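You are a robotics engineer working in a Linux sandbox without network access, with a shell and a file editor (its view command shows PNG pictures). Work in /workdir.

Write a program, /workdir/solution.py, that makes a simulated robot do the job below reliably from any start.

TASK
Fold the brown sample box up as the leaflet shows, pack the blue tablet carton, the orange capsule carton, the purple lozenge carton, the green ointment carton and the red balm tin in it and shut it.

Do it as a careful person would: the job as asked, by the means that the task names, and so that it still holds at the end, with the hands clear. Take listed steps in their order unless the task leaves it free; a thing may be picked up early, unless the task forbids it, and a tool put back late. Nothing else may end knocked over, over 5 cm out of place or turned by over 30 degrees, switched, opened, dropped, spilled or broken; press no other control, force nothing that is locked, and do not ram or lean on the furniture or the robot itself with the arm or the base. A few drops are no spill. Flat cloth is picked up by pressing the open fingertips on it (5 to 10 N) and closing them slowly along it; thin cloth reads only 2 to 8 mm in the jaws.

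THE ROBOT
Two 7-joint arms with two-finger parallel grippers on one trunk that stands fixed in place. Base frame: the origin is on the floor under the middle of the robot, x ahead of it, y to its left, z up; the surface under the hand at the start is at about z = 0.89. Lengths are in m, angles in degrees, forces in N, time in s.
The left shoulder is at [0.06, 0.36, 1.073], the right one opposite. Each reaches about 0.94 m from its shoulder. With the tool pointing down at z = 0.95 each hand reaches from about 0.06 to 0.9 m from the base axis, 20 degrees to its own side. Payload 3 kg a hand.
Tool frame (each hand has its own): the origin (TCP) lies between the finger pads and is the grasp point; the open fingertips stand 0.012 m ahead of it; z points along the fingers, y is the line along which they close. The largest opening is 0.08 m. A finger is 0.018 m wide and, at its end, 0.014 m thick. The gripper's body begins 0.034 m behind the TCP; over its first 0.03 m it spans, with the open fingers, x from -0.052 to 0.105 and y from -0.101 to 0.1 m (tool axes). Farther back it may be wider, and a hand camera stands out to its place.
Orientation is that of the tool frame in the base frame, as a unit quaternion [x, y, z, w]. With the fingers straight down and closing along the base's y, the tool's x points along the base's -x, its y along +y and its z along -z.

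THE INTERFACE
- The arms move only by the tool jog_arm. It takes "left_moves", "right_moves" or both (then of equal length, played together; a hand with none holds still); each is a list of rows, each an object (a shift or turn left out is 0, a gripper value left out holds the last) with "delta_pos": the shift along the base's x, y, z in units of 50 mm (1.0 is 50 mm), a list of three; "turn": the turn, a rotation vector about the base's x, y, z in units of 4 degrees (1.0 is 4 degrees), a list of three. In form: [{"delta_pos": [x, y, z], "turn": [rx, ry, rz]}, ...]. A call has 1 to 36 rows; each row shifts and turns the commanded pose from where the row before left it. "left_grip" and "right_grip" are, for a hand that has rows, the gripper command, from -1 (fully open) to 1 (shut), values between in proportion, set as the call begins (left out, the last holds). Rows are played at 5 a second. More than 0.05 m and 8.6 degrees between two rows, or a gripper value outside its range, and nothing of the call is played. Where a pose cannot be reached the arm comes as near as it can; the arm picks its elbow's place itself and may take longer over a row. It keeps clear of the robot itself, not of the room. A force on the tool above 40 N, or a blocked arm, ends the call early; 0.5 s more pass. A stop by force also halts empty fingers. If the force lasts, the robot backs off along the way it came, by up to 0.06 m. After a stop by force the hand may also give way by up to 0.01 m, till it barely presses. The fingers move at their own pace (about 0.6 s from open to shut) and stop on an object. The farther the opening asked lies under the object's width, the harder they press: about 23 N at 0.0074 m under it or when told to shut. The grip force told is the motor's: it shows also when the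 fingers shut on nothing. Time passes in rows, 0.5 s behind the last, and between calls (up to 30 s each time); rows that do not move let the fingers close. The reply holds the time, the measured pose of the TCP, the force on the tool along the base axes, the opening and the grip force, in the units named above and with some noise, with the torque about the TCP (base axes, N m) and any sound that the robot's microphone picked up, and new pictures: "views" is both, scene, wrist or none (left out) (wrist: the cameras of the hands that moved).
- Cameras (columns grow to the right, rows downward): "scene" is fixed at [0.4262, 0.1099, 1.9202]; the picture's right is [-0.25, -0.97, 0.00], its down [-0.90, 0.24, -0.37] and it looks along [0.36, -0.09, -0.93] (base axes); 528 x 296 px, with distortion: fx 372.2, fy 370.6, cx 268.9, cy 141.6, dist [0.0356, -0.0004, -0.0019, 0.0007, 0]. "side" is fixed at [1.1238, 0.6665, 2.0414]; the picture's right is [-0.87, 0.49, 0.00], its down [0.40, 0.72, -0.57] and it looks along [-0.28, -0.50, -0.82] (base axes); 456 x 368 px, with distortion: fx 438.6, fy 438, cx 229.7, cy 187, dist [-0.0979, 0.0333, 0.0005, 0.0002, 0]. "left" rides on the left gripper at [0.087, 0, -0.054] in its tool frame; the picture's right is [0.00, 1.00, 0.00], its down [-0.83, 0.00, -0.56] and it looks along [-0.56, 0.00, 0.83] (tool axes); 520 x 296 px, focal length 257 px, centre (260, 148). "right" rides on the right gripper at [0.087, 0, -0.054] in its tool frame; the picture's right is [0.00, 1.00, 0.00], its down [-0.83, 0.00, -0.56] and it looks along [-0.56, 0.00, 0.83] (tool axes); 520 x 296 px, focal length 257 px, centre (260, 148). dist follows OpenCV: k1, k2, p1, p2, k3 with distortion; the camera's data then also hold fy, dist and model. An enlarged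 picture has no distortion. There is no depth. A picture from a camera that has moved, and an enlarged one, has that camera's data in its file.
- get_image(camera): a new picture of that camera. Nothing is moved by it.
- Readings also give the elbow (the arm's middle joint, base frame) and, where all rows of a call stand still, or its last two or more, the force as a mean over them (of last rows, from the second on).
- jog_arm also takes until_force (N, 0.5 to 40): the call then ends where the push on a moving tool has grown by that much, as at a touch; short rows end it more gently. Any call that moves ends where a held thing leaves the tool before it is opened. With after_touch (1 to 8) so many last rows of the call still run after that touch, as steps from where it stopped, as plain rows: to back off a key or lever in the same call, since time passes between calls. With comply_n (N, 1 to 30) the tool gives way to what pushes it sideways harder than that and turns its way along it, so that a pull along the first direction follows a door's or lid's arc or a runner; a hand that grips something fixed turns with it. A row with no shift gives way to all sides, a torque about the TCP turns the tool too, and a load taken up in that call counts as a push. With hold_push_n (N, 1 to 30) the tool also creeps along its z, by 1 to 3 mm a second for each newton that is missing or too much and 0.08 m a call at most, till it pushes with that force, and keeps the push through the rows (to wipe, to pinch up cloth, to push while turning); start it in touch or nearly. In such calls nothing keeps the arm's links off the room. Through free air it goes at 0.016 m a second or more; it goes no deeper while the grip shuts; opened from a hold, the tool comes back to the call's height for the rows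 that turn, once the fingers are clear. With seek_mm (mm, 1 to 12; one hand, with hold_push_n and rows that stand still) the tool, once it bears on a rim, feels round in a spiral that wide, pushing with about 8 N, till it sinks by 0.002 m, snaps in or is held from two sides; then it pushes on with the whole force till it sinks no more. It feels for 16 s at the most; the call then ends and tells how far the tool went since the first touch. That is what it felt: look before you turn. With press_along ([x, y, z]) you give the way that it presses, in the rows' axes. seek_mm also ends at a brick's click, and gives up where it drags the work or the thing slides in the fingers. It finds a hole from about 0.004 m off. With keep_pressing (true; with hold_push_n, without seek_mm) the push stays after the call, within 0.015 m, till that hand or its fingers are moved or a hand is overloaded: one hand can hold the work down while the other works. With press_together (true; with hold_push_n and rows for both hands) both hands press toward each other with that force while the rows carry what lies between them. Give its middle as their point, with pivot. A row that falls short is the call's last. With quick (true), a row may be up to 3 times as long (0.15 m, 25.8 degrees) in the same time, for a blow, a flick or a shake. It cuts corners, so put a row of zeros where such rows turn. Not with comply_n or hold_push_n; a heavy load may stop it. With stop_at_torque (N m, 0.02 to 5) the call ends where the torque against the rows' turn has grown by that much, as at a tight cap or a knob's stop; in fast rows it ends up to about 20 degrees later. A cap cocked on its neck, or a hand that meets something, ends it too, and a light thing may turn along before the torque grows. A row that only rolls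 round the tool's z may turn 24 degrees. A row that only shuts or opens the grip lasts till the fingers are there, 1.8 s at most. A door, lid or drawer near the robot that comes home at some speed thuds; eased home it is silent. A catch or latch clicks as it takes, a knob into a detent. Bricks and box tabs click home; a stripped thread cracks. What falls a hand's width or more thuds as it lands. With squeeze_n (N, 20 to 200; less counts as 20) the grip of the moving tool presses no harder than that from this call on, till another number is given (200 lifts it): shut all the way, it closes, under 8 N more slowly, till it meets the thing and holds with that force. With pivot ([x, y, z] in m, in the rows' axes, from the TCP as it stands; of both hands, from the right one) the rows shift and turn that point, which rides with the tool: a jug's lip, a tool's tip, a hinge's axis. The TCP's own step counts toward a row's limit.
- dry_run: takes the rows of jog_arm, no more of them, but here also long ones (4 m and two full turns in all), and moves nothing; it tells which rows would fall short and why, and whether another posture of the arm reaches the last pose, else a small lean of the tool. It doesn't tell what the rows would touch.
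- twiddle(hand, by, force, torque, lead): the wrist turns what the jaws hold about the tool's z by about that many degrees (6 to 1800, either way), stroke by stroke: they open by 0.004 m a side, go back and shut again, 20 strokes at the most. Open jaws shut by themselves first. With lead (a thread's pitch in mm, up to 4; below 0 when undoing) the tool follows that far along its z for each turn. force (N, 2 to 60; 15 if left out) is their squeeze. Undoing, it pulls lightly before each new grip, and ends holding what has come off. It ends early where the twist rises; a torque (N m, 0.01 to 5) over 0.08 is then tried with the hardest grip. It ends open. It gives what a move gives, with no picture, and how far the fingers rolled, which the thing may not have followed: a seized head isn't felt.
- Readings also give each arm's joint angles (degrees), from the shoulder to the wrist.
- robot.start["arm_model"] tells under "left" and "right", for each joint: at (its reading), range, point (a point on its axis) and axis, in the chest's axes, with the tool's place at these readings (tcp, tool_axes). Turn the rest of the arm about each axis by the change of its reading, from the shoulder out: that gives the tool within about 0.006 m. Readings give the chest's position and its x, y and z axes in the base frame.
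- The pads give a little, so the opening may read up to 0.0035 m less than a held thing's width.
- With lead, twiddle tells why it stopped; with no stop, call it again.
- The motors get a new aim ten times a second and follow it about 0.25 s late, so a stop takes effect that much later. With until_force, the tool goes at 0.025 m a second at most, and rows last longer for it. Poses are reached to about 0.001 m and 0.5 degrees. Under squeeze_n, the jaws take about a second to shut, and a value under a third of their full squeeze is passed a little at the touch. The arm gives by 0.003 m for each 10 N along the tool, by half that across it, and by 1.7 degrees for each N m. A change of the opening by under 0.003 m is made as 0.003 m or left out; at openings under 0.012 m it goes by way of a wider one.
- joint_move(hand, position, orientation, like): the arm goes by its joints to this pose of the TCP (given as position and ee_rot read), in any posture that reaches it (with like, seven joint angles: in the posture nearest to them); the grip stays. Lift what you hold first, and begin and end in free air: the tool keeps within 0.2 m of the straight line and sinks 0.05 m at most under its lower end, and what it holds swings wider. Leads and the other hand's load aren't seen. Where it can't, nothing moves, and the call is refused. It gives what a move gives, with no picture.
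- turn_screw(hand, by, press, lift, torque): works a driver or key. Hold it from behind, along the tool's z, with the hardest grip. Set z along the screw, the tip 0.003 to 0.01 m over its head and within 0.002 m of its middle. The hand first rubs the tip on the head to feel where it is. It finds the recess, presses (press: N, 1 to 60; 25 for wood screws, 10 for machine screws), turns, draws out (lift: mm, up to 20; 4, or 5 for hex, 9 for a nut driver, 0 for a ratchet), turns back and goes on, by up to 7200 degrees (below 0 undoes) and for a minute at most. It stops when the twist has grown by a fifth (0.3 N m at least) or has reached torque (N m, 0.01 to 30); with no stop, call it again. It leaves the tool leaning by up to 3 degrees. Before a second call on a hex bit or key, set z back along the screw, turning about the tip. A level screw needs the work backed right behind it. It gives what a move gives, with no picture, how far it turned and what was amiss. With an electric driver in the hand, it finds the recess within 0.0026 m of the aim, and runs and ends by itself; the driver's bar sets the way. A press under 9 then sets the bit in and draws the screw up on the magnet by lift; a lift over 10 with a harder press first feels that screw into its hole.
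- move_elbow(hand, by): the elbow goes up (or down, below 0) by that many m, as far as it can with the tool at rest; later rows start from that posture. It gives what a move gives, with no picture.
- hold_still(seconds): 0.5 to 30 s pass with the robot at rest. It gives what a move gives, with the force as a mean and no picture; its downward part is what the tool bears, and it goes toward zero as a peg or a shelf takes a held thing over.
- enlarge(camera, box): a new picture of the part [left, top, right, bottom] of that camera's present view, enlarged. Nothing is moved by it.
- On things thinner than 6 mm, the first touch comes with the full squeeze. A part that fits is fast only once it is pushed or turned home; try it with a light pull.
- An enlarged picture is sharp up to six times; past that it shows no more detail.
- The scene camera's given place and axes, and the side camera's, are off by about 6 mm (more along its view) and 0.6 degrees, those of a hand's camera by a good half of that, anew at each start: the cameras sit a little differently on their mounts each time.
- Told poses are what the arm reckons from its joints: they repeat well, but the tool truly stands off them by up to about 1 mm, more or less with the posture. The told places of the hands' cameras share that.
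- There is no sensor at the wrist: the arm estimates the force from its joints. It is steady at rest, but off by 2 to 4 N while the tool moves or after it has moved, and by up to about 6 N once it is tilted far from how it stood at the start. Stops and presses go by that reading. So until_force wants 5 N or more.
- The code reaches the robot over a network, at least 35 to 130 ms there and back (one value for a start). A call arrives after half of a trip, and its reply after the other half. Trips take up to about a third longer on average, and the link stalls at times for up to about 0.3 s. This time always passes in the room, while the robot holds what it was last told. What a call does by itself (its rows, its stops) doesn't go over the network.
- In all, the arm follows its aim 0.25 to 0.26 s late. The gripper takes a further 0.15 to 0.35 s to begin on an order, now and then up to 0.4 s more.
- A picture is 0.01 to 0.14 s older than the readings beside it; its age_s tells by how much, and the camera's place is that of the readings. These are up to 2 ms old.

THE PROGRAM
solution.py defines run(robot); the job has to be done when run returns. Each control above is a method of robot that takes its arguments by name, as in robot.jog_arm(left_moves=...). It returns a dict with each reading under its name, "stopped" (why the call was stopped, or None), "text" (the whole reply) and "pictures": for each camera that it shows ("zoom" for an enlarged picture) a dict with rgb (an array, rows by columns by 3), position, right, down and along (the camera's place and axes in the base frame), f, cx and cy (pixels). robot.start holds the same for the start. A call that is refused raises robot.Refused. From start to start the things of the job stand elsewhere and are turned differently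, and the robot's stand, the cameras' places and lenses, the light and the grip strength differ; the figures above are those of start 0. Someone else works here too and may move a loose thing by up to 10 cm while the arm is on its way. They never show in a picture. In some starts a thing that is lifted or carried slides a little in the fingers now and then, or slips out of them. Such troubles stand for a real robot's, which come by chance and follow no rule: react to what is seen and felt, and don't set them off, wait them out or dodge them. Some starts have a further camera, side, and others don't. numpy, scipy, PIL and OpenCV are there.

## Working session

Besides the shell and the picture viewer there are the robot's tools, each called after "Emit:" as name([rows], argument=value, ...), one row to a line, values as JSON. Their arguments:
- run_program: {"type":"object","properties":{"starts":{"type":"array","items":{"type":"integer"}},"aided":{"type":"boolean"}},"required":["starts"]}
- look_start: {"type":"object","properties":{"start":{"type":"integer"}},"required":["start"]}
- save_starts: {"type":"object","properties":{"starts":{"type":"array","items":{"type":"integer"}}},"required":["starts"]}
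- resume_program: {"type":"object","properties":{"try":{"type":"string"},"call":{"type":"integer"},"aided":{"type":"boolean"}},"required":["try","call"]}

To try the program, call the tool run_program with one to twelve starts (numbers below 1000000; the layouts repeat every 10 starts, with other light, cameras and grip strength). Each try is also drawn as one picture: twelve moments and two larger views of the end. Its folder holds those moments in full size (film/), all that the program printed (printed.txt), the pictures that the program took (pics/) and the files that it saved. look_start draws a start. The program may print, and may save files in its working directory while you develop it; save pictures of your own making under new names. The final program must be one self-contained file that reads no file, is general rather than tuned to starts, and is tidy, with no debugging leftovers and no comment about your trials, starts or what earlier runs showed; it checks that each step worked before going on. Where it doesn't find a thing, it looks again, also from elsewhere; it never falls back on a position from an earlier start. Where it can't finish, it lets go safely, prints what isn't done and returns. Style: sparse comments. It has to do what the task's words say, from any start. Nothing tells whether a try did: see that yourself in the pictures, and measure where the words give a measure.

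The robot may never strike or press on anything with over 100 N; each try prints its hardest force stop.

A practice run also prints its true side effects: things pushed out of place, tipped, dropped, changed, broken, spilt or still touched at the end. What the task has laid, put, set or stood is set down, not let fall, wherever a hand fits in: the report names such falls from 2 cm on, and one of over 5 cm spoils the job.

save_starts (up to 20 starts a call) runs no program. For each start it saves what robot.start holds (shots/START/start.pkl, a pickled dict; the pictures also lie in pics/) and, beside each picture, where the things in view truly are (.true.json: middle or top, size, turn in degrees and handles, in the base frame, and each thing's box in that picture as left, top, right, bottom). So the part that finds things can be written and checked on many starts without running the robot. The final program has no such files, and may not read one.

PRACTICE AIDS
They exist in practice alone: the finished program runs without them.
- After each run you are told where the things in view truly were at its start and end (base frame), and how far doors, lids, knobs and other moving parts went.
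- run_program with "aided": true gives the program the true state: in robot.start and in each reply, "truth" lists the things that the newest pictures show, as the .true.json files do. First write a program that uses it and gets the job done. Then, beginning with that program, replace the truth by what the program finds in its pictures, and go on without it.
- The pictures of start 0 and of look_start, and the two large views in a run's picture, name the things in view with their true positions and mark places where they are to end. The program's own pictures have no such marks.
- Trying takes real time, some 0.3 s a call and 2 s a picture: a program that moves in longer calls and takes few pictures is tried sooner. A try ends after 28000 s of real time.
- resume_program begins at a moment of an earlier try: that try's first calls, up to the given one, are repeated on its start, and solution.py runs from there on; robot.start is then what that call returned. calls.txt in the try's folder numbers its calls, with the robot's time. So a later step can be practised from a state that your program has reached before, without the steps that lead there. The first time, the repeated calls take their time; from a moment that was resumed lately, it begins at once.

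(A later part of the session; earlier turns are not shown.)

```bash
cd /workdir; cat src/30_samples.py src/40_look.py
```

```text
# ------------------------------------------------------------------ the samples

SMALL = 16, 10, 6, 4, 3, 2


def skin(size):
    """Points spread over a carton or a tin, and their normals."""
    points, normals = [], []
    for axis, sign in itertools.product(range(3), (-1, 1)):
        lines = [[sign * s / 2] if i == axis else ((np.arange(s // 5) + 0.5) / (s // 5) - 0.5) * s for i, s in enumerate(size)]
        points += itertools.product(*lines)
        normals += [sign * np.eye(3)[axis]] * (len(points) - len(normals))
    points, normals = np.array(points), np.array(normals)
    if size[0] != size[1]:
        return points, normals
    rim = normals[:, 2] == 0
    normals[rim] = [unit(p * (1, 1, 0)) for p in points[rim]]
    points[rim, :2] = normals[rim, :2] * size[0] / 2
    keep = np.hypot(*points.T[:2]) < size[0] / 2 + 0.1
    return points[keep], normals[keep]


class Sample:
    """It is lowered into the box at the first spot, set down at the second and pushed to the third."""

    def __init__(self, name, size, hand, slack, *spots):
        self.name, self.size, self.hand, self.slack = name, np.array(size, float), hand, slack
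        self.spots = [np.array([*spot, 3.0]) for spot in spots]
        self.colour, self.round = name.split()[0], size[0] == size[1]
        self.heading = 0 if hand == 'left' else -90
        self.seen = self.upset = self.dropped = False
        self.missed = []
        self.lay(None, 4)
        a, b, height = self.size / (2, 2, 1)
        if self.round:
            self.corners, self.faces = prism([(a * cos(t), b * sin(t)) for t in range(0, 360, 20)], 0, height)
        else:
            # Only a band of a carton's top is coloured.
            corners, faces = prism([(-a, -b), (a, -b), (a, b), (-a, b)], 0, height)
            self.corners = np.vstack([corners, [(-a, -0.2 * b, height), (a, -0.2 * b, height)]])
            self.faces = [np.array([8, 9, 2, 3])] + faces[3:]
        self.skin, self.normals = skin(self.size)

    def lay(self, place, level, pitch=0, on_side=False):
        self.place, self.level, self.pitch = place, level, pitch
        self.lying = self.size[[0, 2, 1]] if on_side else self.size

    def handy(self, x, y, yaw):
        """Of its two ends, the one that suits its hand's wrist."""
        middle = max(60 + np.degrees(np.arctan2(y - 0.36, x - 0.06)), 30) if self.hand == 'left' else -90
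        return Place(x, y, (yaw - middle + 90) % 180 + middle - 90)

    def tall(self):
        return self.lying[0] * abs(sin(self.pitch)) + self.lying[2] * cos(self.pitch)

    def points(self):
        return self.place.point(self.skin * self.lying / self.size @ turn(V, self.pitch) + (self.level + self.tall() / 2) * W)

    def patches(self, view, mask):
        """Middle and direction of each patch of its colour that is about its size."""
        length, width, height = self.size
        pieces = [contour[:, 0] for contour in contours(mask, 31) if len(contour) > 25]
        pieces = sorted(pieces, key=len)[-5:]
        # Glare may cut a patch in two.
        for pixels in pieces + [np.vstack(pair) for pair in itertools.combinations(pieces, 2)]:
            points = view.on_plane(pixels, self.level + (0 if self.round else height - 2))[:, :2] * 1000
            middle, sides, yaw = cv2.minAreaRect(points.astype(np.float32))
            if len(pixels) > 50 and 0.6 * length < max(sides) < length + 45 and 8 < min(sides) < width + 35:
                if self.round:
                    away = unit(middle - view.position[:2] * 1000)
                    middle = middle + away * (width / 2 + min((points - middle) @ away))
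                yield *np.divide(middle, 1000), yaw + 90 * (sides[0] < sides[1])

    def lettering(self, view, place):
        """How plainly dark print shows where the white stripe should be."""
        length, width, height = self.size
        line = [(u, v * width, self.level + height) for v in (-0.34, -0.3, -0.26) for u in np.linspace(-0.2, 0.2, 40) * length]
        pixels = view.project(place.point(line))
        value = read(view.value * (view.saturation < 0.12), pixels).reshape(3, -1)
        return np.mean(ndimage.grey_closing(value, (1, 13)) - value) / view.value.mean() * np.mean(value > 0) ** 2

    def centred(self, view, place):
        """Moved along its length to where both ends of the top lie on steps in colour."""
        length, width, height = self.size
        along = np.arange(-length / 2 - 14, length / 2 + 14.1, 0.5)
        steps = 0
        for v in (-0.45, -0.16, -0.04, 0.45):
            pixels = view.project(place.point([(u, v * width, self.level + height) for u in along]))
            colours = np.array([read(channel, pixels) for channel in cv2.split(view.image)])
            step = np.linalg.norm(ndimage.gaussian_filter1d(np.log(colours + 0.1), 1.6, order=1), axis=0) ** 0.7
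            steps = steps + np.where(read(view.valid, pixels) > 0.99, step, np.nan)
        both = steps[:57] * steps[-57:]
        shift = 0 if np.isnan(both[18:39]).any() else np.nanargmax(both) / 2 - 14
        return Place(*place.point(shift * U)[:2], place.yaw)

    def label(self, view, place):
        """How plainly a pale disc in a red rim shows near that place, and where."""
        u, v = np.mgrid[-44:44.1:0.5, -44:44.1:0.5]
        pixels = view.project(place.point(np.column_stack([u.ravel(), v.ravel(), np.full(u.size, self.level + self.size[2])])))
        red, green, _ = (read(channel, pixels).reshape(u.shape) for channel in cv2.split(view.image))
        redness = np.clip((red - green) / (red + green + 0.1), 0, 0.25).astype(np.float32)
        radius = np.hypot(u, v)[40:-40, 40:-40] / self.size[0] * 2
        rim, disc = abs(radius - 0.96) < 0.04, abs(radius - 0.82) < 0.06
        match = cv2.matchTemplate(redness, (rim / rim.sum() - disc / disc.sum()).astype(np.float32), cv2.TM_CCORR)
        _, best, _, (j, i) = cv2.minMaxLoc(match)
        return best, Place(*place.point([i / 2 - 20, j / 2 - 20, 0])[:2], place.yaw)

    def sightings(self, view):
        """A score, about 1 at best, and a place for each way that it might lie."""
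        def project(p):
            return [view.project(Place(*p).point(self.corners + self.level * W))]

        for mask in (view.mask(self.colour), view.mask(self.colour, 2.3)):
            for x, y, yaw in self.patches(view, mask):
                if self.round:
                    p, miss = fit([view], [mask], self.faces, project, [x, y, self.heading], [0.01, 0.01, 0], SMALL)
                    contrast, place = self.label(view, Place(*p))
                    yield 0.2 + 0.5 * agreement(miss / 2) + 5 * contrast, place if contrast > 0.04 else Place(*p)
                    continue
                # Sides that lie in shadow are missing from the mask.
                for faces, turned in itertools.product((self.faces, self.faces[:1]), (yaw, yaw + 180)):
                    p, miss = fit([view], [mask], faces, project, [x, y, turned], [0.01, 0.01, 10], SMALL)
                    place = self.centred(view, Place(*p))
                    score = agreement(miss) + 3 * min(self.lettering(view, place), 0.1) - 0.2
                    yield score, self.handy(*place.origin[:2], place.yaw)

    def posed(self, views, box):
        """The middle and the axes, tilted or not, that best explain its colour in the views; in the box frame."""
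        masks = [cv2.GaussianBlur((2.0 * view.mask(self.colour) - 1) * view.valid, (0, 0), 2) for view in views]
        coloured = np.where(self.round | (abs(self.normals[:, 0]) + (self.normals[:, 2] < 0) > 0), 1,
                            np.where(self.normals[:, 2] > 0, self.skin[:, 1] > -0.1 * self.size[1], 0.2))

        def seen(view, mask, points):
            hidden = box.hides(points, box.local(view.frame()[0]))
            return read(mask, view.project(box.point(points).reshape(-1, 3))).reshape(hidden.shape) * ~hidden

        def scores(middles, axes):
            points = middles[:, None] + self.skin @ axes.transpose(0, 2, 1)
            total = 0
            for view, mask in zip(views, masks):
                rays = box.local(view.frame()[0]) - middles
                area = np.maximum((rays[:, None] @ axes)[:, 0] @ self.normals.T, 0) / np.linalg.norm(rays, axis=1)[:, None] ** 3
                total = total + (area * coloured * seen(view, mask, points)).sum(1) * rays[:, 2] ** 2 / len(views)
            return total * 25 / self.size[0] / self.size[1] - 0.03 * np.maximum(-points[..., 2].min(1), 0)

        grid = box.local(self.place.origin) + np.mgrid[-120:121:4, -120:121:4, 8:60:4].transpose(1, 2, 3, 0)
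        votes = ndimage.uniform_filter(sum(seen(view, mask, grid) for view, mask in zip(views, masks)), (7, 7, 3))
        starts = itertools.product((0, 45, 90, 135, 180, 225, 270, 315), (-45, 0, 45), (0, 90, 180, 270))
        axes = Rotation.from_euler('ZYX', list(starts), degrees=True).as_matrix()
        middles = np.tile(grid.reshape(-1, 3)[votes.argmax()], (len(axes), 1))
        random = np.random.default_rng(0)
        for spread, keep in zip(np.geomspace(8, 0.4, 28), np.geomspace(len(axes), 4, 28).astype(int)):
            steps = random.normal(0, spread, (len(axes), 24, 6)) * (np.arange(24) > 0)[:, None]
            middles = (middles[:, None] + steps[..., :3]).reshape(-1, 3)
            axes = Rotation.from_rotvec(2 * steps[..., 3:].reshape(-1, 3), degrees=True).as_matrix() @ np.repeat(axes, 24, 0)
            score = scores(middles, axes)
            best = score.reshape(-1, 24).argmax(1) + np.arange(0, len(score), 24)
            best = best[np.argsort(-score[best])[:keep]]
            middles, axes = middles[best], axes[best]
        return score[best[0]], middles[0], axes[0]

    def settle(self, box, middle, axes):
        """Note that pose as a heading and a pitch about whichever of its axes lies most level."""
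        if self.round:
            across = unit(np.cross(W, axes[:, 2]) + 1e-6 * U)
            along, on_side = np.cross(across, axes[:, 2]), False
        else:
            on_side = abs(axes[2, 1]) > abs(axes[2, 2]) + 0.2
            along, across = axes[:, 0], axes[:, 2 if on_side else 1]
        place = self.handy(*box.point(middle)[:2], box.yaw + np.degrees(np.arctan2(-across[0], across[1])))
        pitch = np.degrees(np.arctan(along[2] / (along @ box.axes.T @ place.axes[:, 0])))
        self.lay(place, 0, pitch * (abs(pitch) > 9), on_side)
        level = middle[2] - self.tall() / 2
        self.level = level if level > 9 else 3 if box.holds(place) else np.clip(level, 0, 4)
        self.upset = axes[2, 2] < cos(14) or level > 9


class Grip:
    """A way to hold a sample: the hand's heading and lean, and where its fingertips are."""

    def __init__(self, item, lean, turned, part, play):
        length, width, _ = item.lying
        self.level, self.lean, self.skew = item.level, lean, 0 if item.round or turned == 90 else turned
        self.width = length if turned == 90 else width
        self.gap = min(self.width + play, 80)
        self.offset = part * length * cos(item.pitch)
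        place = item.handy(*item.place.origin[:2], item.place.yaw + turned)
        self.place = Place(*place.point(self.offset * (U - turn(W, -self.skew) @ U))[:2], place.yaw)
        self.bite = max(item.tall() / 2 - part * length * sin(item.pitch) - 1.5 + min(item.level, 4) / 2, item.tall() - 40)
        self.plain = not (lean or part or item.pitch or turned and not item.round)

    def like(self, grip):
        return self.place.near(grip.place, 15, 12) and abs(self.offset - grip.offset) < 10

    def pose(self, place, level, lean=0):
        tips = np.array([-self.offset, 0, level + self.bite + 8 * abs(sin(lean))])
        return place.tip(tips, aim(sin(lean) * U - cos(lean) * W, U))

    def short(self, by):
        """The pose that many mm short of taking the sample."""
        p, R = self.pose(self.place, self.level, self.lean)
        return p - R[:, 2] * by / 1000, R

    def hits(self, points, short):
        """How many of those points the fingers, the hand's body or its camera would meet."""
        p, R = self.short(short)
        x, y, z = ((points - p) @ R * 1000).T
        fingers = (abs(x) < 11) & (abs(y) < self.gap / 2 + np.where(z < -10, 23, 15)) & (z < 13)
        body = ((abs(x) < 34) & (abs(y) < 102) | (abs(x - 60) < 47) & (abs(y) < 25)) & (z < -33)
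        return np.count_nonzero(fingers | body)


def samples():
    return [Sample('blue tablet carton', (72, 42, 19), 'right', (5, 6), (-36, 18), (-42, 18), (-62, 30)),
            Sample('orange capsule carton', (72, 42, 19), 'right', (5, 6), (8, 18), (3, 18), (-17, 30)),
            Sample('purple lozenge carton', (66, 38, 18), 'left', (8, 8), (46, -10), (46, 6), (46, 45)),
            Sample('green ointment carton', (95, 27, 20), 'left', (8, 7), (22, -28), (22, -28), (-28, -37)),
            Sample('red balm tin', (47, 47, 19), 'right', (12, 16), (49, -6), (49, -6), (49, -6))]


# ------------------------------------------------------------------ looking

TRIES = 9
SHIFTS = 0 * U, 0 * U, 40 * U + 70 * V, -20 * U - 70 * V
FARTHEST = {'left': 1.1, 'right': 0.92}
SEARCH = {'left': [(0.93, 0.22), (0.75, 0.48), (0.78, 0.2), (0.8, 0.0), (0.93, 0.4)],
          'right': [(0.73, -0.32), (0.66, -0.3), (0.7, -0.05), (0.85, -0.25), (0.72, -0.5)]}


def leaning(hand, lean, camera=1):
    """Fingers tilted toward the box from the hand's own side, closing along u, camera on top (1) or below (-1)."""
    return aim(-SIDE[hand] * sin(lean) * V - cos(lean) * W, -SIDE[hand] * camera * V)


class Looking:
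    """Keeps track of the box and the samples with the hands' cameras."""

    def __init__(self, robot):
        self.rig = Rig(robot)
        self.cameras = {hand: Camera() for hand in HANDS}
        self.box = Box(0.68, 0, 0)
        self.views = []
        self.doubted = None

    def view(self, hand):
        return View(self.cameras[hand], self.rig.robot.get_image(camera=hand)['pictures'][hand], self.rig.opening(hand))

    def views_from(self, poses):
        with suppress(OutOfReach):
            self.rig.travel(poses, dict.fromkeys(poses, 80), self.clearance(160))
        return [self.view(hand) for hand in poses]

    def clearance(self, least=100):
        """Heights to travel at; only the left hand has the lid in its way."""
        return {'left': max((self.box.corners()[:, 2].max() - TABLE) * 1000 + 55, least), 'right': least}

    def settle(self, box, hinges):
        folded = [name for name, angle in box.angles.items() if angle > 0 or name in hinges]
        for _ in range(2 if hinges else 1):
            for hinge in hinges:
                box = box.scanned(self.views, hinge)
            box, agreed = box.fitted(self.views, folded)
        return agreed, box

    def survey(self, shift):
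        self.rig.park({h: (np.minimum(self.box.point(shift + [0, 62 + 260 * SIDE[h], 230]), [0.74, 1, 2]), leaning(h, 58))
                       for h in HANDS}, self.clearance(160))
        self.views = [self.view(hand) for hand in HANDS]

    def look(self, *hinges):
        """Find the box from both its ends, and how far those hinges are folded."""
        for shift in SHIFTS:
            before = self.box
            self.survey(shift)
            agreed, box = self.settle(before, hinges)
            if agreed < 0.85:
                agreed, box = max((agreed, box), self.settle(before.searched(self.views).fitted(self.views)[0], hinges),
                                  key=lambda found: found[0])
            if agreed > 0.55:
                self.box = box
            if agreed > 0.7 and box.near(before, 60, 25):
                return
        raise Trouble('the box is not to be seen in any shape that I know')

    def calibrate(self):
        """Work out how the cameras sit on their mounts, from four pictures of the flat blank."""
        for shift in SHIFTS:
            self.survey(shift)
            self.box, _ = self.box.searched(self.views).fitted(self.views)
            close = self.views_from({h: (np.minimum(self.box.point([-20, 62 + 170 * SIDE[h], 170]), [0.7, 1, 2]),
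                                         aim(-W, -U)) for h in HANDS})
            self.box, agreed = self.box.fitted(self.views + close, cameras=list(self.cameras.values()))
            if agreed > 0.8:
                return
            for camera in self.cameras.values():
                camera.error = np.zeros(6)
        raise Trouble('the flat box is not to be seen')

    def confirm(self, *hands):
        """Check the box from close by, unless a full look has just cleared such a doubt."""
        doubted, self.doubted = self.doubted, None
        if doubted and self.box.near(doubted, 4, 2):
            return
        for beyond in (self.box.overhang(self.view(hand)) for hand in hands):
            if np.sum(beyond > 7) > 18 + 0.2 * len(beyond) or np.sum(abs(beyond) < 7) < 0.15 * len(beyond) - 3:
                self.doubted = self.box
                raise Trouble('the box is not where it was')

    def approach(self, poses, grips, clear=100):
        self.rig.travel(poses, grips, clear)
        self.confirm(*poses)

    def sight(self, item, views, where=lambda place: True):
        """Tells whether the sample shows in those views, and notes its place."""
        found = [(score, place) for view in views for score, place in item.sightings(view.past(self.box))
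                 if score > 0.5 and where(place) and place.origin[0] < FARTHEST[item.hand]]
        if not found:
            return False
        # In the box, a neighbour's white stripe can pass for its own.
        packed = item.place and self.box.holds(item.place)
        _, place = max(found, key=lambda found: found[0] + (0.15 if packed and found[1].near(item.place, 8, 360) else 0))
        level = 3 if self.box.holds(place) else 2 if item.place and not place.near(item.place, 25, 360) else item.level
        item.lay(place, level)
        item.seen, item.upset = True, False
        return True

    def find(self, item):
        for x, y in ([item.place.origin[:2]] if item.place else []) + SEARCH[item.hand]:
            pose = np.array([np.clip(x - 0.14, 0.45, 0.78), y, TABLE + 0.235]), aim(sin(10) * U - cos(10) * W, -U)
            views = self.views_from({item.hand: pose})
            if self.sight(item, views):
                return views
        raise Trouble(f'the {item.name} is not to be seen')

    def inspect(self, item):
        """Look at a sample from three sides, since it may lie tilted or turned over."""
        for _ in range(3):
            before, views = item.place, []
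            over = Place(np.clip(before.origin[0], 0.5, 0.78), before.origin[1], 0)
            height = self.clearance(215)[item.hand] - 75
            for yaw in (0, 120, 240) if before.origin[0] < 0.83 else (110, 180, 250):
                views += self.views_from({item.hand: over.tip(height * W, aim(-W, turn(W, yaw * SIDE[item.hand]) @ U))})
            score, *pose = item.posed(views, self.box)
            if score > 0.08:
                item.settle(self.box, *pose)
            else:
                self.find(item)
            if item.place.near(before, 70 if score > 0.08 else 20, 360):
                item.seen = True
                return
        raise Trouble(f'the {item.name} is not where it seems to be')

    def back_off(self):
        """Set down what is held, open what is pinched and draw both hands back the way that their fingers point."""
        rig = self.rig
        for hand in HANDS:
            height = (rig.goal[hand][0][2] - TABLE) * 1000
            if 15 < rig.opening(hand) < 60 and rig.state[hand + '_grip_force'] > 12 and height > 30:
                with suppress(Trouble):
                    rig.move(hand, [rig.shifted(hand, (20 - height) * W)], step=5, until_force=7, holding=True)
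            for _ in range(3):
                with suppress(Trouble):
                    if rig.opening(hand) > 1.5:
                        rig.move(hand, [rig.shifted(hand, 2 * W)] * 4, rig.opening(hand) + 10)
                    if rig.goal[hand][0][2] < TABLE + 0.2:
                        rig.move(hand, [rig.shifted(hand, 4 * W - 10 * rig.goal[hand][1][:, 2]),
                                        rig.shifted(hand, 15 * W - 70 * rig.goal[hand][1][:, 2])], step=10)
                    break

    def repeat(self, step, done, *hinges):
        """Do the step and look, until it has worked."""
        for _ in range(TRIES):
            if done():
                return
            try:
                step()
            except Trouble as trouble:
                print('Trying again:', trouble)
                self.back_off()
            self.look(*hinges)
        if not done():
            raise Trouble(f'it did not work in {TRIES} tries')
```

```bash
cd /workdir; cat src/60_pack.py src/70_run.py; cat src/aid.py; cat dev/b.sh; cat dev/r8.py; cat dev/r7.py
```

```text
# ------------------------------------------------------------------ packing

STAGES = {'purple': (0.8, 0.54), 'green': (0.69, 0.44)}
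STAGE = 0.78, -0.115
LEANS = {'left': (0, *range(15, 56, 5)), 'right': (0, 15, -15, 20, -20, 25, 30)}
CARRY = 59


class Packing(Folding):
    def __init__(self, robot):
        super().__init__(robot)
        self.samples = samples()

    def grip_for(self, item, short=0):
        """The plainest grip that the arm reaches, that the hand has room for and that has not just missed."""
        ways = [(0, 0), (90, 0), (45, 0), (135, 0)] if item.round else [(0, 0), (0, 0.33), (0, -0.33), (90, 0)]
        ways = [(turned, part, play) for turned, part in ways for play in (16, 9)
                if not (turned and (item.pitch or item.lying[0] > 74))]
        if not (item.round or self.box.holds(item.place)):
            # Taken askew, a carton turns square in the jaws.
            ways += [(skew, part, 16 + abs(skew)) for skew in (15, -15, 30, -30, 45, -45) for part in (0, 0.33)]
        grips = [Grip(item, lean, *way) for lean in LEANS[item.hand] for way in ways]
        grips = [grip for grip in grips if self.rig.reaches(item.hand, grip.short(0))]
        if not grips:
            raise Trouble(f'the {item.name} is out of reach')
        things = np.vstack([self.box.edges()] + [each.points() for each in self.samples if each.place and each is not item])
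        return min(grips, key=lambda grip: grip.hits(things, short) + abs(grip.lean) / 10 + abs(grip.skew)
                   + 6 * sum(map(grip.like, item.missed)))

    def hover(self, item):
        """Bring the open hand over the sample, following it until it is seen right below."""
        there = False
        for _ in range(5):
            grip, before = self.grip_for(item, 70), item.place
            self.rig.travel({item.hand: grip.short(70)}, {item.hand: grip.gap}, self.clearance(110))
            if not self.sight(item, [self.view(item.hand)], lambda place: place.near(before, 130, 360)):
                if there:
                    return
                self.find(item)
                there = item.place.near(before, 15, 10)
            elif item.place.near(before, 15, 10):
                return
        raise Trouble(f'the {item.name} is not where it seems to be')

    def locate(self, item):
        if item.upset:
            self.inspect(item)
        if not item.upset:
            item.upset = True
            self.hover(item)

    def step_over(self, hand, pose, gap):
        """Straight there if the wrist has little to turn, else by way of a safe height."""
        little = np.trace(pose[1].T @ self.rig.goal[hand][1]) > 1 + 2 * cos(25)
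        self.rig.travel({hand: pose}, {hand: gap}, 0 if little else self.clearance(110))

    def take(self, item, grip):
        rig, hand = self.rig, item.hand
        item.seen, item.upset = False, True
        item.missed.append(grip)
        self.step_over(hand, grip.short(70), grip.gap)
        rig.move(hand, [grip.short(25)], step=20)
        rig.move(hand, [grip.short(0)], step=5, until_force=8)
        if rig.pose(hand)[0][2] > grip.short(5)[0][2] or not -4 < rig.grip(hand, 0, 25) - grip.width < 2.5:
            raise Trouble(f'the {item.name} is not between the fingers')
        item.dropped, item.missed = True, []
        lifted = rig.shifted(hand, 25 * W - 15 * sin(grip.lean) * grip.place.axes[:, 0])
        rig.move(hand, [rig.within_reach(hand, lifted)], step=10, holding=True)

    def way(self, item, start, end):
        """The places to pass: square over a wall, and for the left hand round the far side of the lid."""
        def rank(place):
            return -999 if self.box.holds(place) else SIDE[item.hand] * self.box.local(place.origin)[1]

        u, v, _ = item.spots[0]
        stops = [(175, 300), (175, 70), (148, v)] if item.hand == 'left' else [(u, -125)]
        stops = [Place(*self.box.point([*stop, 0])[:2], self.box.yaw + item.heading) for stop in stops]
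        low, high = sorted((rank(start), rank(end)))
        return sorted((stop for stop in stops if low < rank(stop) < high and self.box.walled()),
                      key=rank, reverse=bool(rank(start) > rank(end))) + [end]

    def carry(self, item, grip, start, end):
        """The hand passes the box upright, which tilts a sample that it took at a lean."""
        rig, level = self.rig, CARRY + 70 * abs(sin(grip.lean)) if self.box.walled() else 25
        for place in self.way(item, start, end):
            try:
                path = rig.route(item.hand, grip.pose(place, level, grip.lean * (place is end)), level + grip.bite + 12)
                rig.move(item.hand, path, step=25, holding=True)
            finally:
                p, R = rig.pose(item.hand)
                item.place = Place(*(p + grip.offset * R[:, 0] / 1000)[:2], place.yaw)
            if rig.opening(item.hand) < grip.width - 6:
                raise Slipped(f'the {item.name} slipped out')

    def set_down(self, item, grip, place, level, lean=0):
        rig, hand = self.rig, item.hand
        rig.move(hand, [grip.pose(place, level + 12, lean)], step=10, holding=True)
        rig.move(hand, [grip.pose(place, level - 2 + min(4 - grip.bite, -4), lean)], step=2, holding=True,
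                 until_force=10 if item.pitch else 5)
        rig.grip(hand, grip.width + 5)
        item.place, item.level, item.dropped = place, level, False
        rig.move(hand, [rig.within_reach(hand, rig.shifted(hand, 45 * W))], step=10)

    def stage(self, item):
        return Place(*STAGES.get(item.colour, STAGE), item.heading)

    def bring_near(self, item, grip):
        """What lies tilted, hemmed in or far away is first laid where an upright hand can take it."""
        upset, stage = item.upset, self.stage(item)
        level = np.clip(grip.lean - (item.pitch + 110) % 180 + 110, -20, max(grip.lean, 40))
        lean = next((lean for lean in np.linspace(level, grip.lean, 8)
                     if self.rig.stretch(item.hand, grip.pose(stage, 15, lean)) < REACH), grip.lean)
        self.take(item, grip)
        self.carry(item, grip, grip.place, stage)
        self.set_down(item, grip, stage, 0, lean)
        item.upset = upset

    def fetch(self, item):
        self.locate(item)
        if not self.staged(item):
            self.bring_near(item, self.grip_for(item))
            self.locate(item)

    def staged(self, item):
        return item.seen and item.place.near(self.stage(item), 30, 360)

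    def lay_out(self):
        """Find the samples, and fetch those that the raised lid would put out of reach."""
        self.calibrate()
        views = []
        for item in sorted(self.samples, key=lambda item: item.hand, reverse=True):
            if not self.sight(item, views, lambda place: place.origin[1] * SIDE[item.hand] > 0):
                views = self.find(item)
        for item in self.samples:
            if item.hand == 'left':
                self.repeat(lambda: self.fetch(item), lambda: self.staged(item))

    def put_in(self, item, grip):
        rig, hand, box = self.rig, item.hand, self.box
        upset, stage = item.upset, self.stage(item)
        lowered, laid = (Place(*box.point(spot)[:2], box.yaw + item.heading) for spot in item.spots[:2])
        self.take(item, grip)
        self.carry(item, grip, grip.place, lowered)
        try:
            self.confirm(hand)
            touched = rig.move(hand, [grip.pose(place, 8) for place in (lowered, laid)], step=5, until_force=7, holding=True)
            if touched and rig.pose(hand)[0][2] > grip.pose(laid, 14)[0][2]:
                raise Trouble(f'something is in the way of the {item.name}')
        except Slipped:
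            raise
        except Trouble:
            self.carry(item, grip, lowered, stage)
            self.set_down(item, grip, stage, 0)
            raise
        self.set_down(item, grip, laid, 3)
        item.upset = upset

    def push(self, item, start, end):
        rig, hand, box = self.rig, item.hand, self.box
        way, R = unit(end - start), aim(-W, turn(W, item.heading) @ U)
        reach = (item.lying[0] / 2 + 9) * abs(way @ R[:, 0]) + (item.lying[1] / 2 + 12) * abs(way @ R[:, 1])
        behind = start - (reach + 6) * way
        item.place, item.seen = Place(*box.point(end)[:2], item.place.yaw), False
        self.step_over(hand, box.tip(behind + 50 * W, R), 0)
        rig.move(hand, [box.tip(behind + 22 * W, R)], step=10)
        rig.move(hand, [box.tip(behind + 6 * W, R), box.tip(end - reach * way + 6 * W, R),
                        box.tip(end - (reach + 5) * way + 6 * W, R)], step=4, until_force=7)
        rig.move(hand, [rig.shifted(hand, 45 * W)], step=15)

    def lies(self, item, low, high):
        """Whether it was laid flat and square in the box with its middle between those spots."""
        p = self.box.local(item.place.origin)[:2]
        square = item.round or abs((item.place.yaw - self.box.yaw - item.heading + 90) % 180 - 90) < 12
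        return (square and not item.pitch and not item.dropped and item.level < 9
                and all(p > np.minimum(low, high)[:2] - item.slack) and all(p < np.maximum(low, high)[:2] + item.slack))

    def in_place(self, item):
        return self.lies(item, item.spots[2], item.spots[2])

    def clear_of_lid(self, item):
        u, v, w = self.box.local(item.points()).T
        return max(abs(u)) < 89 and -61 < min(v) and max(v) < 73 and max(w) < 47

    def stow(self, item, good):
        _, laid, end = item.spots
        self.locate(item)
        if good(item):
            return
        if not self.lies(item, laid, end):
            if not self.grip_for(item).plain:
                self.bring_near(item, self.grip_for(item))
                self.locate(item)
            if not self.grip_for(item).plain:
                return
            self.put_in(item, self.grip_for(item))
            self.locate(item)
        for axis in (V, U):
            start = self.box.local(item.place.origin) + 3 * W
            if self.lies(item, laid, end) and (end - start) @ axis * np.sign((end - laid) @ axis) > 2.5:
                self.push(item, start, start + axis * (end - start))
        self.rig.move(item.hand, [self.rig.shifted(item.hand, 50 * W)], step=20)

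    def stowed(self, item, good):
        return (item.seen or not item.upset and self.sight(item, self.views[1:], self.box.holds)) and good(item)

    def pack(self):
        """Each in turn, and then all once more to see that the lid will clear them."""
        for good, item in itertools.product((self.in_place, self.clear_of_lid), self.samples):
            self.bring(WORK)
            item.seen = False
            try:
                self.repeat(lambda: self.stow(item, good), lambda: self.stowed(item, good))
            except Trouble:
                self.inspect(item)
                if not self.box.holds(item.place):
                    raise Trouble(f'the {item.name} is not in the box')


def run(robot):
    job = Packing(robot)
    steps = [('finding the things', job.lay_out), ('the side walls', job.fold_sides), ('the ears', job.fold_ears),
             ('the front wall', job.fold_front_wall), ('the back wall', job.fold_back_wall),
             ("the lid's flap and wings", job.fold_lid), ('packing', job.pack), ('shutting the lid', job.shut_lid)]
    for i, (_, step) in enumerate(steps):
        try:
            step()
        except Exception as trouble:
            job.back_off()
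            print(f'Stopped: {trouble}. Not done: ' + ', '.join(name for name, _ in steps[i:]) + '.')
            return
    print('The box is folded, packed and shut.')


# ---------------------------------------------------------------- dev only
import sys as _sys, pickle as _pickle
np.set_printoptions(suppress=True,precision=4,linewidth=200)
_SH={'left side':'near side','right side':'far side','left front ear':'near front ear','right front ear':'far front ear','left back ear':'near back ear','right back ear':'far back ear','front wall':'front','wall top':'top','inner wall':'inner','back wall':'back','lid':'lid','lid flap':'flap','left lid wing':'near wing','right lid wing':'far wing'}
_ab=lambda k:''.join(w[0] for w in k.split()) if ' ' in k else k
PROBE=False; _J=[None]; _T={}; _F=open('log.txt','w',buffering=1); _print=print; _N=[0]; _ALL=[]
def L(*a): _print(*a,file=_F)
def print(*a): _print(*a); L('#####',*a)
def _who():
    f=_sys._getframe(2); out=[]
    while f and len(out)<2:
        n=f.f_code.co_name
        if n not in('g','survey','go','move','grip','travel','wait','view','<lambda>','<listcomp>','<dictcomp>','views_from','repeat','w'): out.append('%s:%d'%(n,f.f_lineno))
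        f=f.f_back
    return '<'.join(out)
class Ears:
    def __init__(s,r):
        s._r=r; s.start=dict(r.start); s.Refused=r.Refused; s.start.setdefault('arm_model',{h:{'point':[[0.06,0.36*SIDE[h],0]]} for h in HANDS})
    def __getattr__(s,n):
        f=getattr(s._r,n)
        def g(**k):
            o=f(**k); _N[0]+=1; box=_J[0].box
            t='%d t=%.0f %s'%(_N[0],o.get('clock',0),_who())
            if n=='get_image':
                T={x['name'].replace('brown sample box ',''):x for x in o.get('truth') or []}; _T.update(T); _ALL.append((_N[0],k['camera'],T))
                t+=' PIC '+k['camera']+' '+' '.join('%s=%.0f'%(_ab(_SH[x]),T[x]['now']) for x in _SH if x in T and abs(T[x]['now'])>1)
                if 'brown sample box' in T: b=T['brown sample box']; t+=' BOX %s %.0f'%(box.local(b['centre'])[:2].round(1),b['yaw']-box.yaw)+(' TILT %s'%b['tilt'] if b['tilt'] else '')
                for it in _J[0].samples:
                    if it.name in T: x=T[it.name]; t+=' %s%s%.0f'%(it.colour[:3],box.local(x['centre']).round().astype(int),x['yaw'])+('T%s'%x['tilt'] if x['tilt'] else '')
            else:
                for h in HANDS:
                    if n!='jog_arm' or h+'_moves' in k:
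                        R=Rotation.from_quat(o[h+'_ee_rot']).as_matrix()
                        t+=' | %s %s F%s o%.1f g%.0f'%(h[0].upper(),box.local(o[h+'_position']+0.012*R[:,2]).round(1),(np.array(o[h+'_contact_force'])@box.axes).round().astype(int),o[h+'_opening']*1000,o[h+'_grip_force'])
            if 'park' in t: t+=' J '+' '.join(str(np.round(o[h+'_joint angles']).astype(int)) for h in HANDS)+' '+n
            if n=='jog_arm' and PROBE:
                a,b=(np.array(o[h+'_position']) for h in HANDS)
                if max(a[2],b[2])<1.03 and np.linalg.norm(a-b)<0.22:
                    for d in (-box.axes[:,1],unit((b-a)*[1,1,0])):
                        x=s._r.dry_run(left_moves=[{'delta_pos':(d*0.08).tolist()}]*7)['text']; _N[0]+=1
                        m=re.search(r'row (\d+): the arm would meet',x); t+=' M%s'%(int(m.group(1))*4-4 if m else '+')
            L(t)
            for l in o.get('text','').split('\n'):
                if n!='get_image' and l.strip() and not l.startswith(('left_','right_','clock','chest','truth','stops so far')) and 'joints allow' not in l and 'as was asked' not in l: L('   !',l[:250])
            return o
        return g
_init=Looking.__init__
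def _i(s,r): _J[0]=s; _init(s,Ears(r))
Looking.__init__=_i
def _wrap(cls,name,after):
    f=getattr(cls,name)
    def w(s,*a,**k):
        r=f(s,*a,**k); after(s,r,*a); return r
    setattr(cls,name,w)
def _looked(s,r,*a):
    b=_T.get('brown sample box')
    L('LOOK',s.box.origin[:2],'%.1f'%s.box.yaw,'true at',b and (s.box.local(b['centre'])[:2].round(1),round(b['yaw']-s.box.yaw,1)),' '.join('%s=%.0f'%(_ab(k),v) for k,v in s.box.angles.items() if abs(v)>1))
    _pickle.dump((_N[0],[*s.box.origin[:2],s.box.yaw],s.box.angles,{h:(c.white,c.error) for h,c in s.cameras.items()},[(it.place and [*it.place.origin[:2],it.place.yaw],it.level) for it in s.samples]),open('state_%04d.pkl'%_N[0],'wb'))
    _pickle.dump(_ALL,open('truth.pkl','wb'))
_wrap(Looking,'look',_looked)
_wrap(Looking,'calibrate',lambda s,r:(L('CAL',[(c.white.round(3),c.error.round(2)) for c in s.cameras.values()]),_looked(s,r)))
_wrap(Looking,'settle',lambda s,r,*a:L('   settle %.2f'%r[0]))
_wrap(Box,'overhang',lambda s,r,v:L('   overhang n=%d beyond=%.2f on=%.2f'%(len(r),np.mean(r>7) if len(r) else 0,np.mean(abs(r)<7) if len(r) else 0)))
def _seen(s,r,it,*a):
    t=_T.get(it.name)
    L('   SIGHT',it.colour,r,r and (it.place.origin[:2].round(3),round(it.place.yaw),it.level),r and t and ('true at',it.place.local(t['centre'])[:2].round(1),round((t['yaw']-it.place.yaw+90)%180-90)),_SC[:]); _SC.clear()
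_wrap(Looking,'sight',_seen)
def _posed(s,r,views,box):
    t=_T.get(s.name); sc,mid,ax=r
    L('   POSED',s.colour,'%.2f'%sc,mid.round(1),'x',ax[:,0].round(2),'z',ax[:,2].round(2),'TRUE',t and (box.local(t['centre']).round(1),round(t['yaw']-box.yaw),t['tilt']))
    _pickle.dump((_N[0],s.name,[*s.place.origin[:2],s.place.yaw],[*box.origin[:2],box.yaw],box.angles,{h:(c.white,c.error) for h,c in _J[0].cameras.items()},t),open('posed_%04d.pkl'%_N[0],'wb'))
_wrap(Sample,'posed',_posed)
_wrap(Sample,'settle',lambda s,r,*a:L('   LAID',s.colour,s.place.origin[:2].round(3),round(s.place.yaw),'level %.1f pitch %.0f'%(s.level,s.pitch),s.lying,'upset',s.upset))
_SC=[]; _sg=Sample.sightings
def _s(s,v):
    for r in _sg(s,v): _SC.append(round(float(r[0]),2)); yield r
Sample.sightings=_s
def restore(job,state):
    n,b,angles,cams,items=state; _N[0]=n
    job.box=Box(*b,angles)
    for h,(w,e) in cams.items(): job.cameras[h].white,job.cameras[h].error=np.array(w),np.array(e)
    for it,(p,l) in zip(job.samples,items): it.place,it.level=p and Place(*p),l
_tk=Packing.take
def _take(s,item,g):
    L('   GRIP',item.colour,'yaw %.0f lean %d skew %d offset %.0f gap %.0f width %.0f'%(g.place.yaw,g.lean,g.skew,g.offset,g.gap,g.width)); _tk(s,item,g)
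Packing.take=_take
#!/bin/bash
# dev build: src/[0-9]*.py + aid + run file
cd /workdir; cat src/[0-9]*.py src/aid.py dev/$1 > solution.py; python3 -c "import ast;ast.parse(open('solution.py').read())"
def run(robot):
    s=Packing(robot); rng=np.random.default_rng(int(abs(robot.start['left_position'][0])*1e5)+3)
    s.calibrate(); left=[it for it in s.samples if it.hand=='left']
    for it in left: s.find(it)
    for it in left:
        try: s.hover(it); g=s.grip_for(it)
        except Trouble as t: print('FAILED',t); break
        L_,W_,_=it.size; side=rng.choice([-1,1]); far=rng.uniform(35,75)
        pose=lambda v,w:it.place.tip(np.array([-0.33*L_,v,w+9*sin(g.lean)]),aim(sin(g.lean)*U-cos(g.lean)*W,U))
        v0=side*(W_/2+19)
        try:
            s.rig.travel({'left':pose(v0,70)},{'left':0},80)
            s.rig.move('left',[pose(v0,10),pose(v0-side*far,10)],step=5,until_force=10)
            s.rig.move('left',[s.rig.within_reach('left',s.rig.shifted('left',70*W))])
        except Trouble as t: print('poke',t); s.back_off()
        it.upset=bool(rng.random()<0.6)
        L('##### FORCED poke',it.name,side,round(far))
        try: s.repeat(lambda:s.fetch(it),lambda:s.staged(it))
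        except Trouble as t: print('FAILED',t); s.back_off()
    print('end')
_rng=[None]
def _R(s):
    if _rng[0] is None: _rng[0]=np.random.default_rng(int(abs(s.rig.robot.start['left_position'][0])*1e5)+7)
    return _rng[0]
_carry=Packing.carry
def _c(s,item,grip,start,end):
    n=getattr(item,'_drops',0)
    if s.box.holds(end) and not s.box.holds(start):
        item._drops=n+1
        if n<1 and _R(s).random()<(0.5 if item.hand=='left' else 0.3):
            u,v,_=item.spots[0]; half=item.size[0]/2
            d=_R(s).uniform(-half-8,half+8)
            at=[96+d,v,0] if item.hand=='left' else [u,-71+d,0]
            spot=Place(*s.box.point(at)[:2],end.yaw+_R(s).uniform(-8,8))
            _carry(s,item,grip,start,spot)
            L('##### FORCED drop',item.name,np.round(at))
            s.rig.grip(item.hand,grip.width+16)
            item.place=Place(*(spot.origin[:2]+_R(s).normal(0,0.02,2)),spot.yaw)
            raise Slipped('forced')
    _carry(s,item,grip,start,end)
Packing.carry=_c
_shut=Folding.shut_lid
def _sl(s):
    if _R(s).random()<0.4:
        L('##### FORCED lid back')
        rig,box=s.rig,s.box
        def against(angle, off=0):
            hinge, along, out = lid_axes(angle)
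            return box.tip(hinge + (45 + angle) * along - (1.5 + off + 9 * sin(angle)) * out, leaning('left', 0))
        s.hold_wall(against(box.lid(), 25), 70)
        rig.move('left', [against(a) for a in np.linspace(box.lid(), 8, 12)], step=10)
        rig.wait(_R(s).uniform(0.5,3))
        rig.move('left', [against(a,10) for a in np.linspace(8,45,5)]+[against(45, 70)], step=10)
        s.release('right'); s.look('back','lid')
    _shut(s)
Packing.shut_lid=_sl
_wait=Rig.wait
def _w(s,seconds):
    f=_sys._getframe(1); j=_J[0]
    _wait(s,seconds)
    if f.f_code.co_name=='tuck_lid_in' and seconds==5 and not hasattr(j,'_ab'):
        j._ab=1; r=_R(j).random()
        if r<0.25: raise Trouble('FORCED abort of the lid')
        if r<0.5:
            cup,ahead=f.f_locals['cupping'],f.f_locals['ahead']
            s.move('right',[f.f_locals['pinning'](-6)],step=4); s.move('right',[ahead(-150,90)],step=12)
            s.move('left',[cup(a) for a in range(152,181,2)],step=3); _wait(s,10)
            j.box.angles.update(back=88, lid=92, flap=88)
            s.grip('left',80); j.let_go('left')
            raise Trouble('FORCED lid with flap outside')
Rig.wait=_w
```

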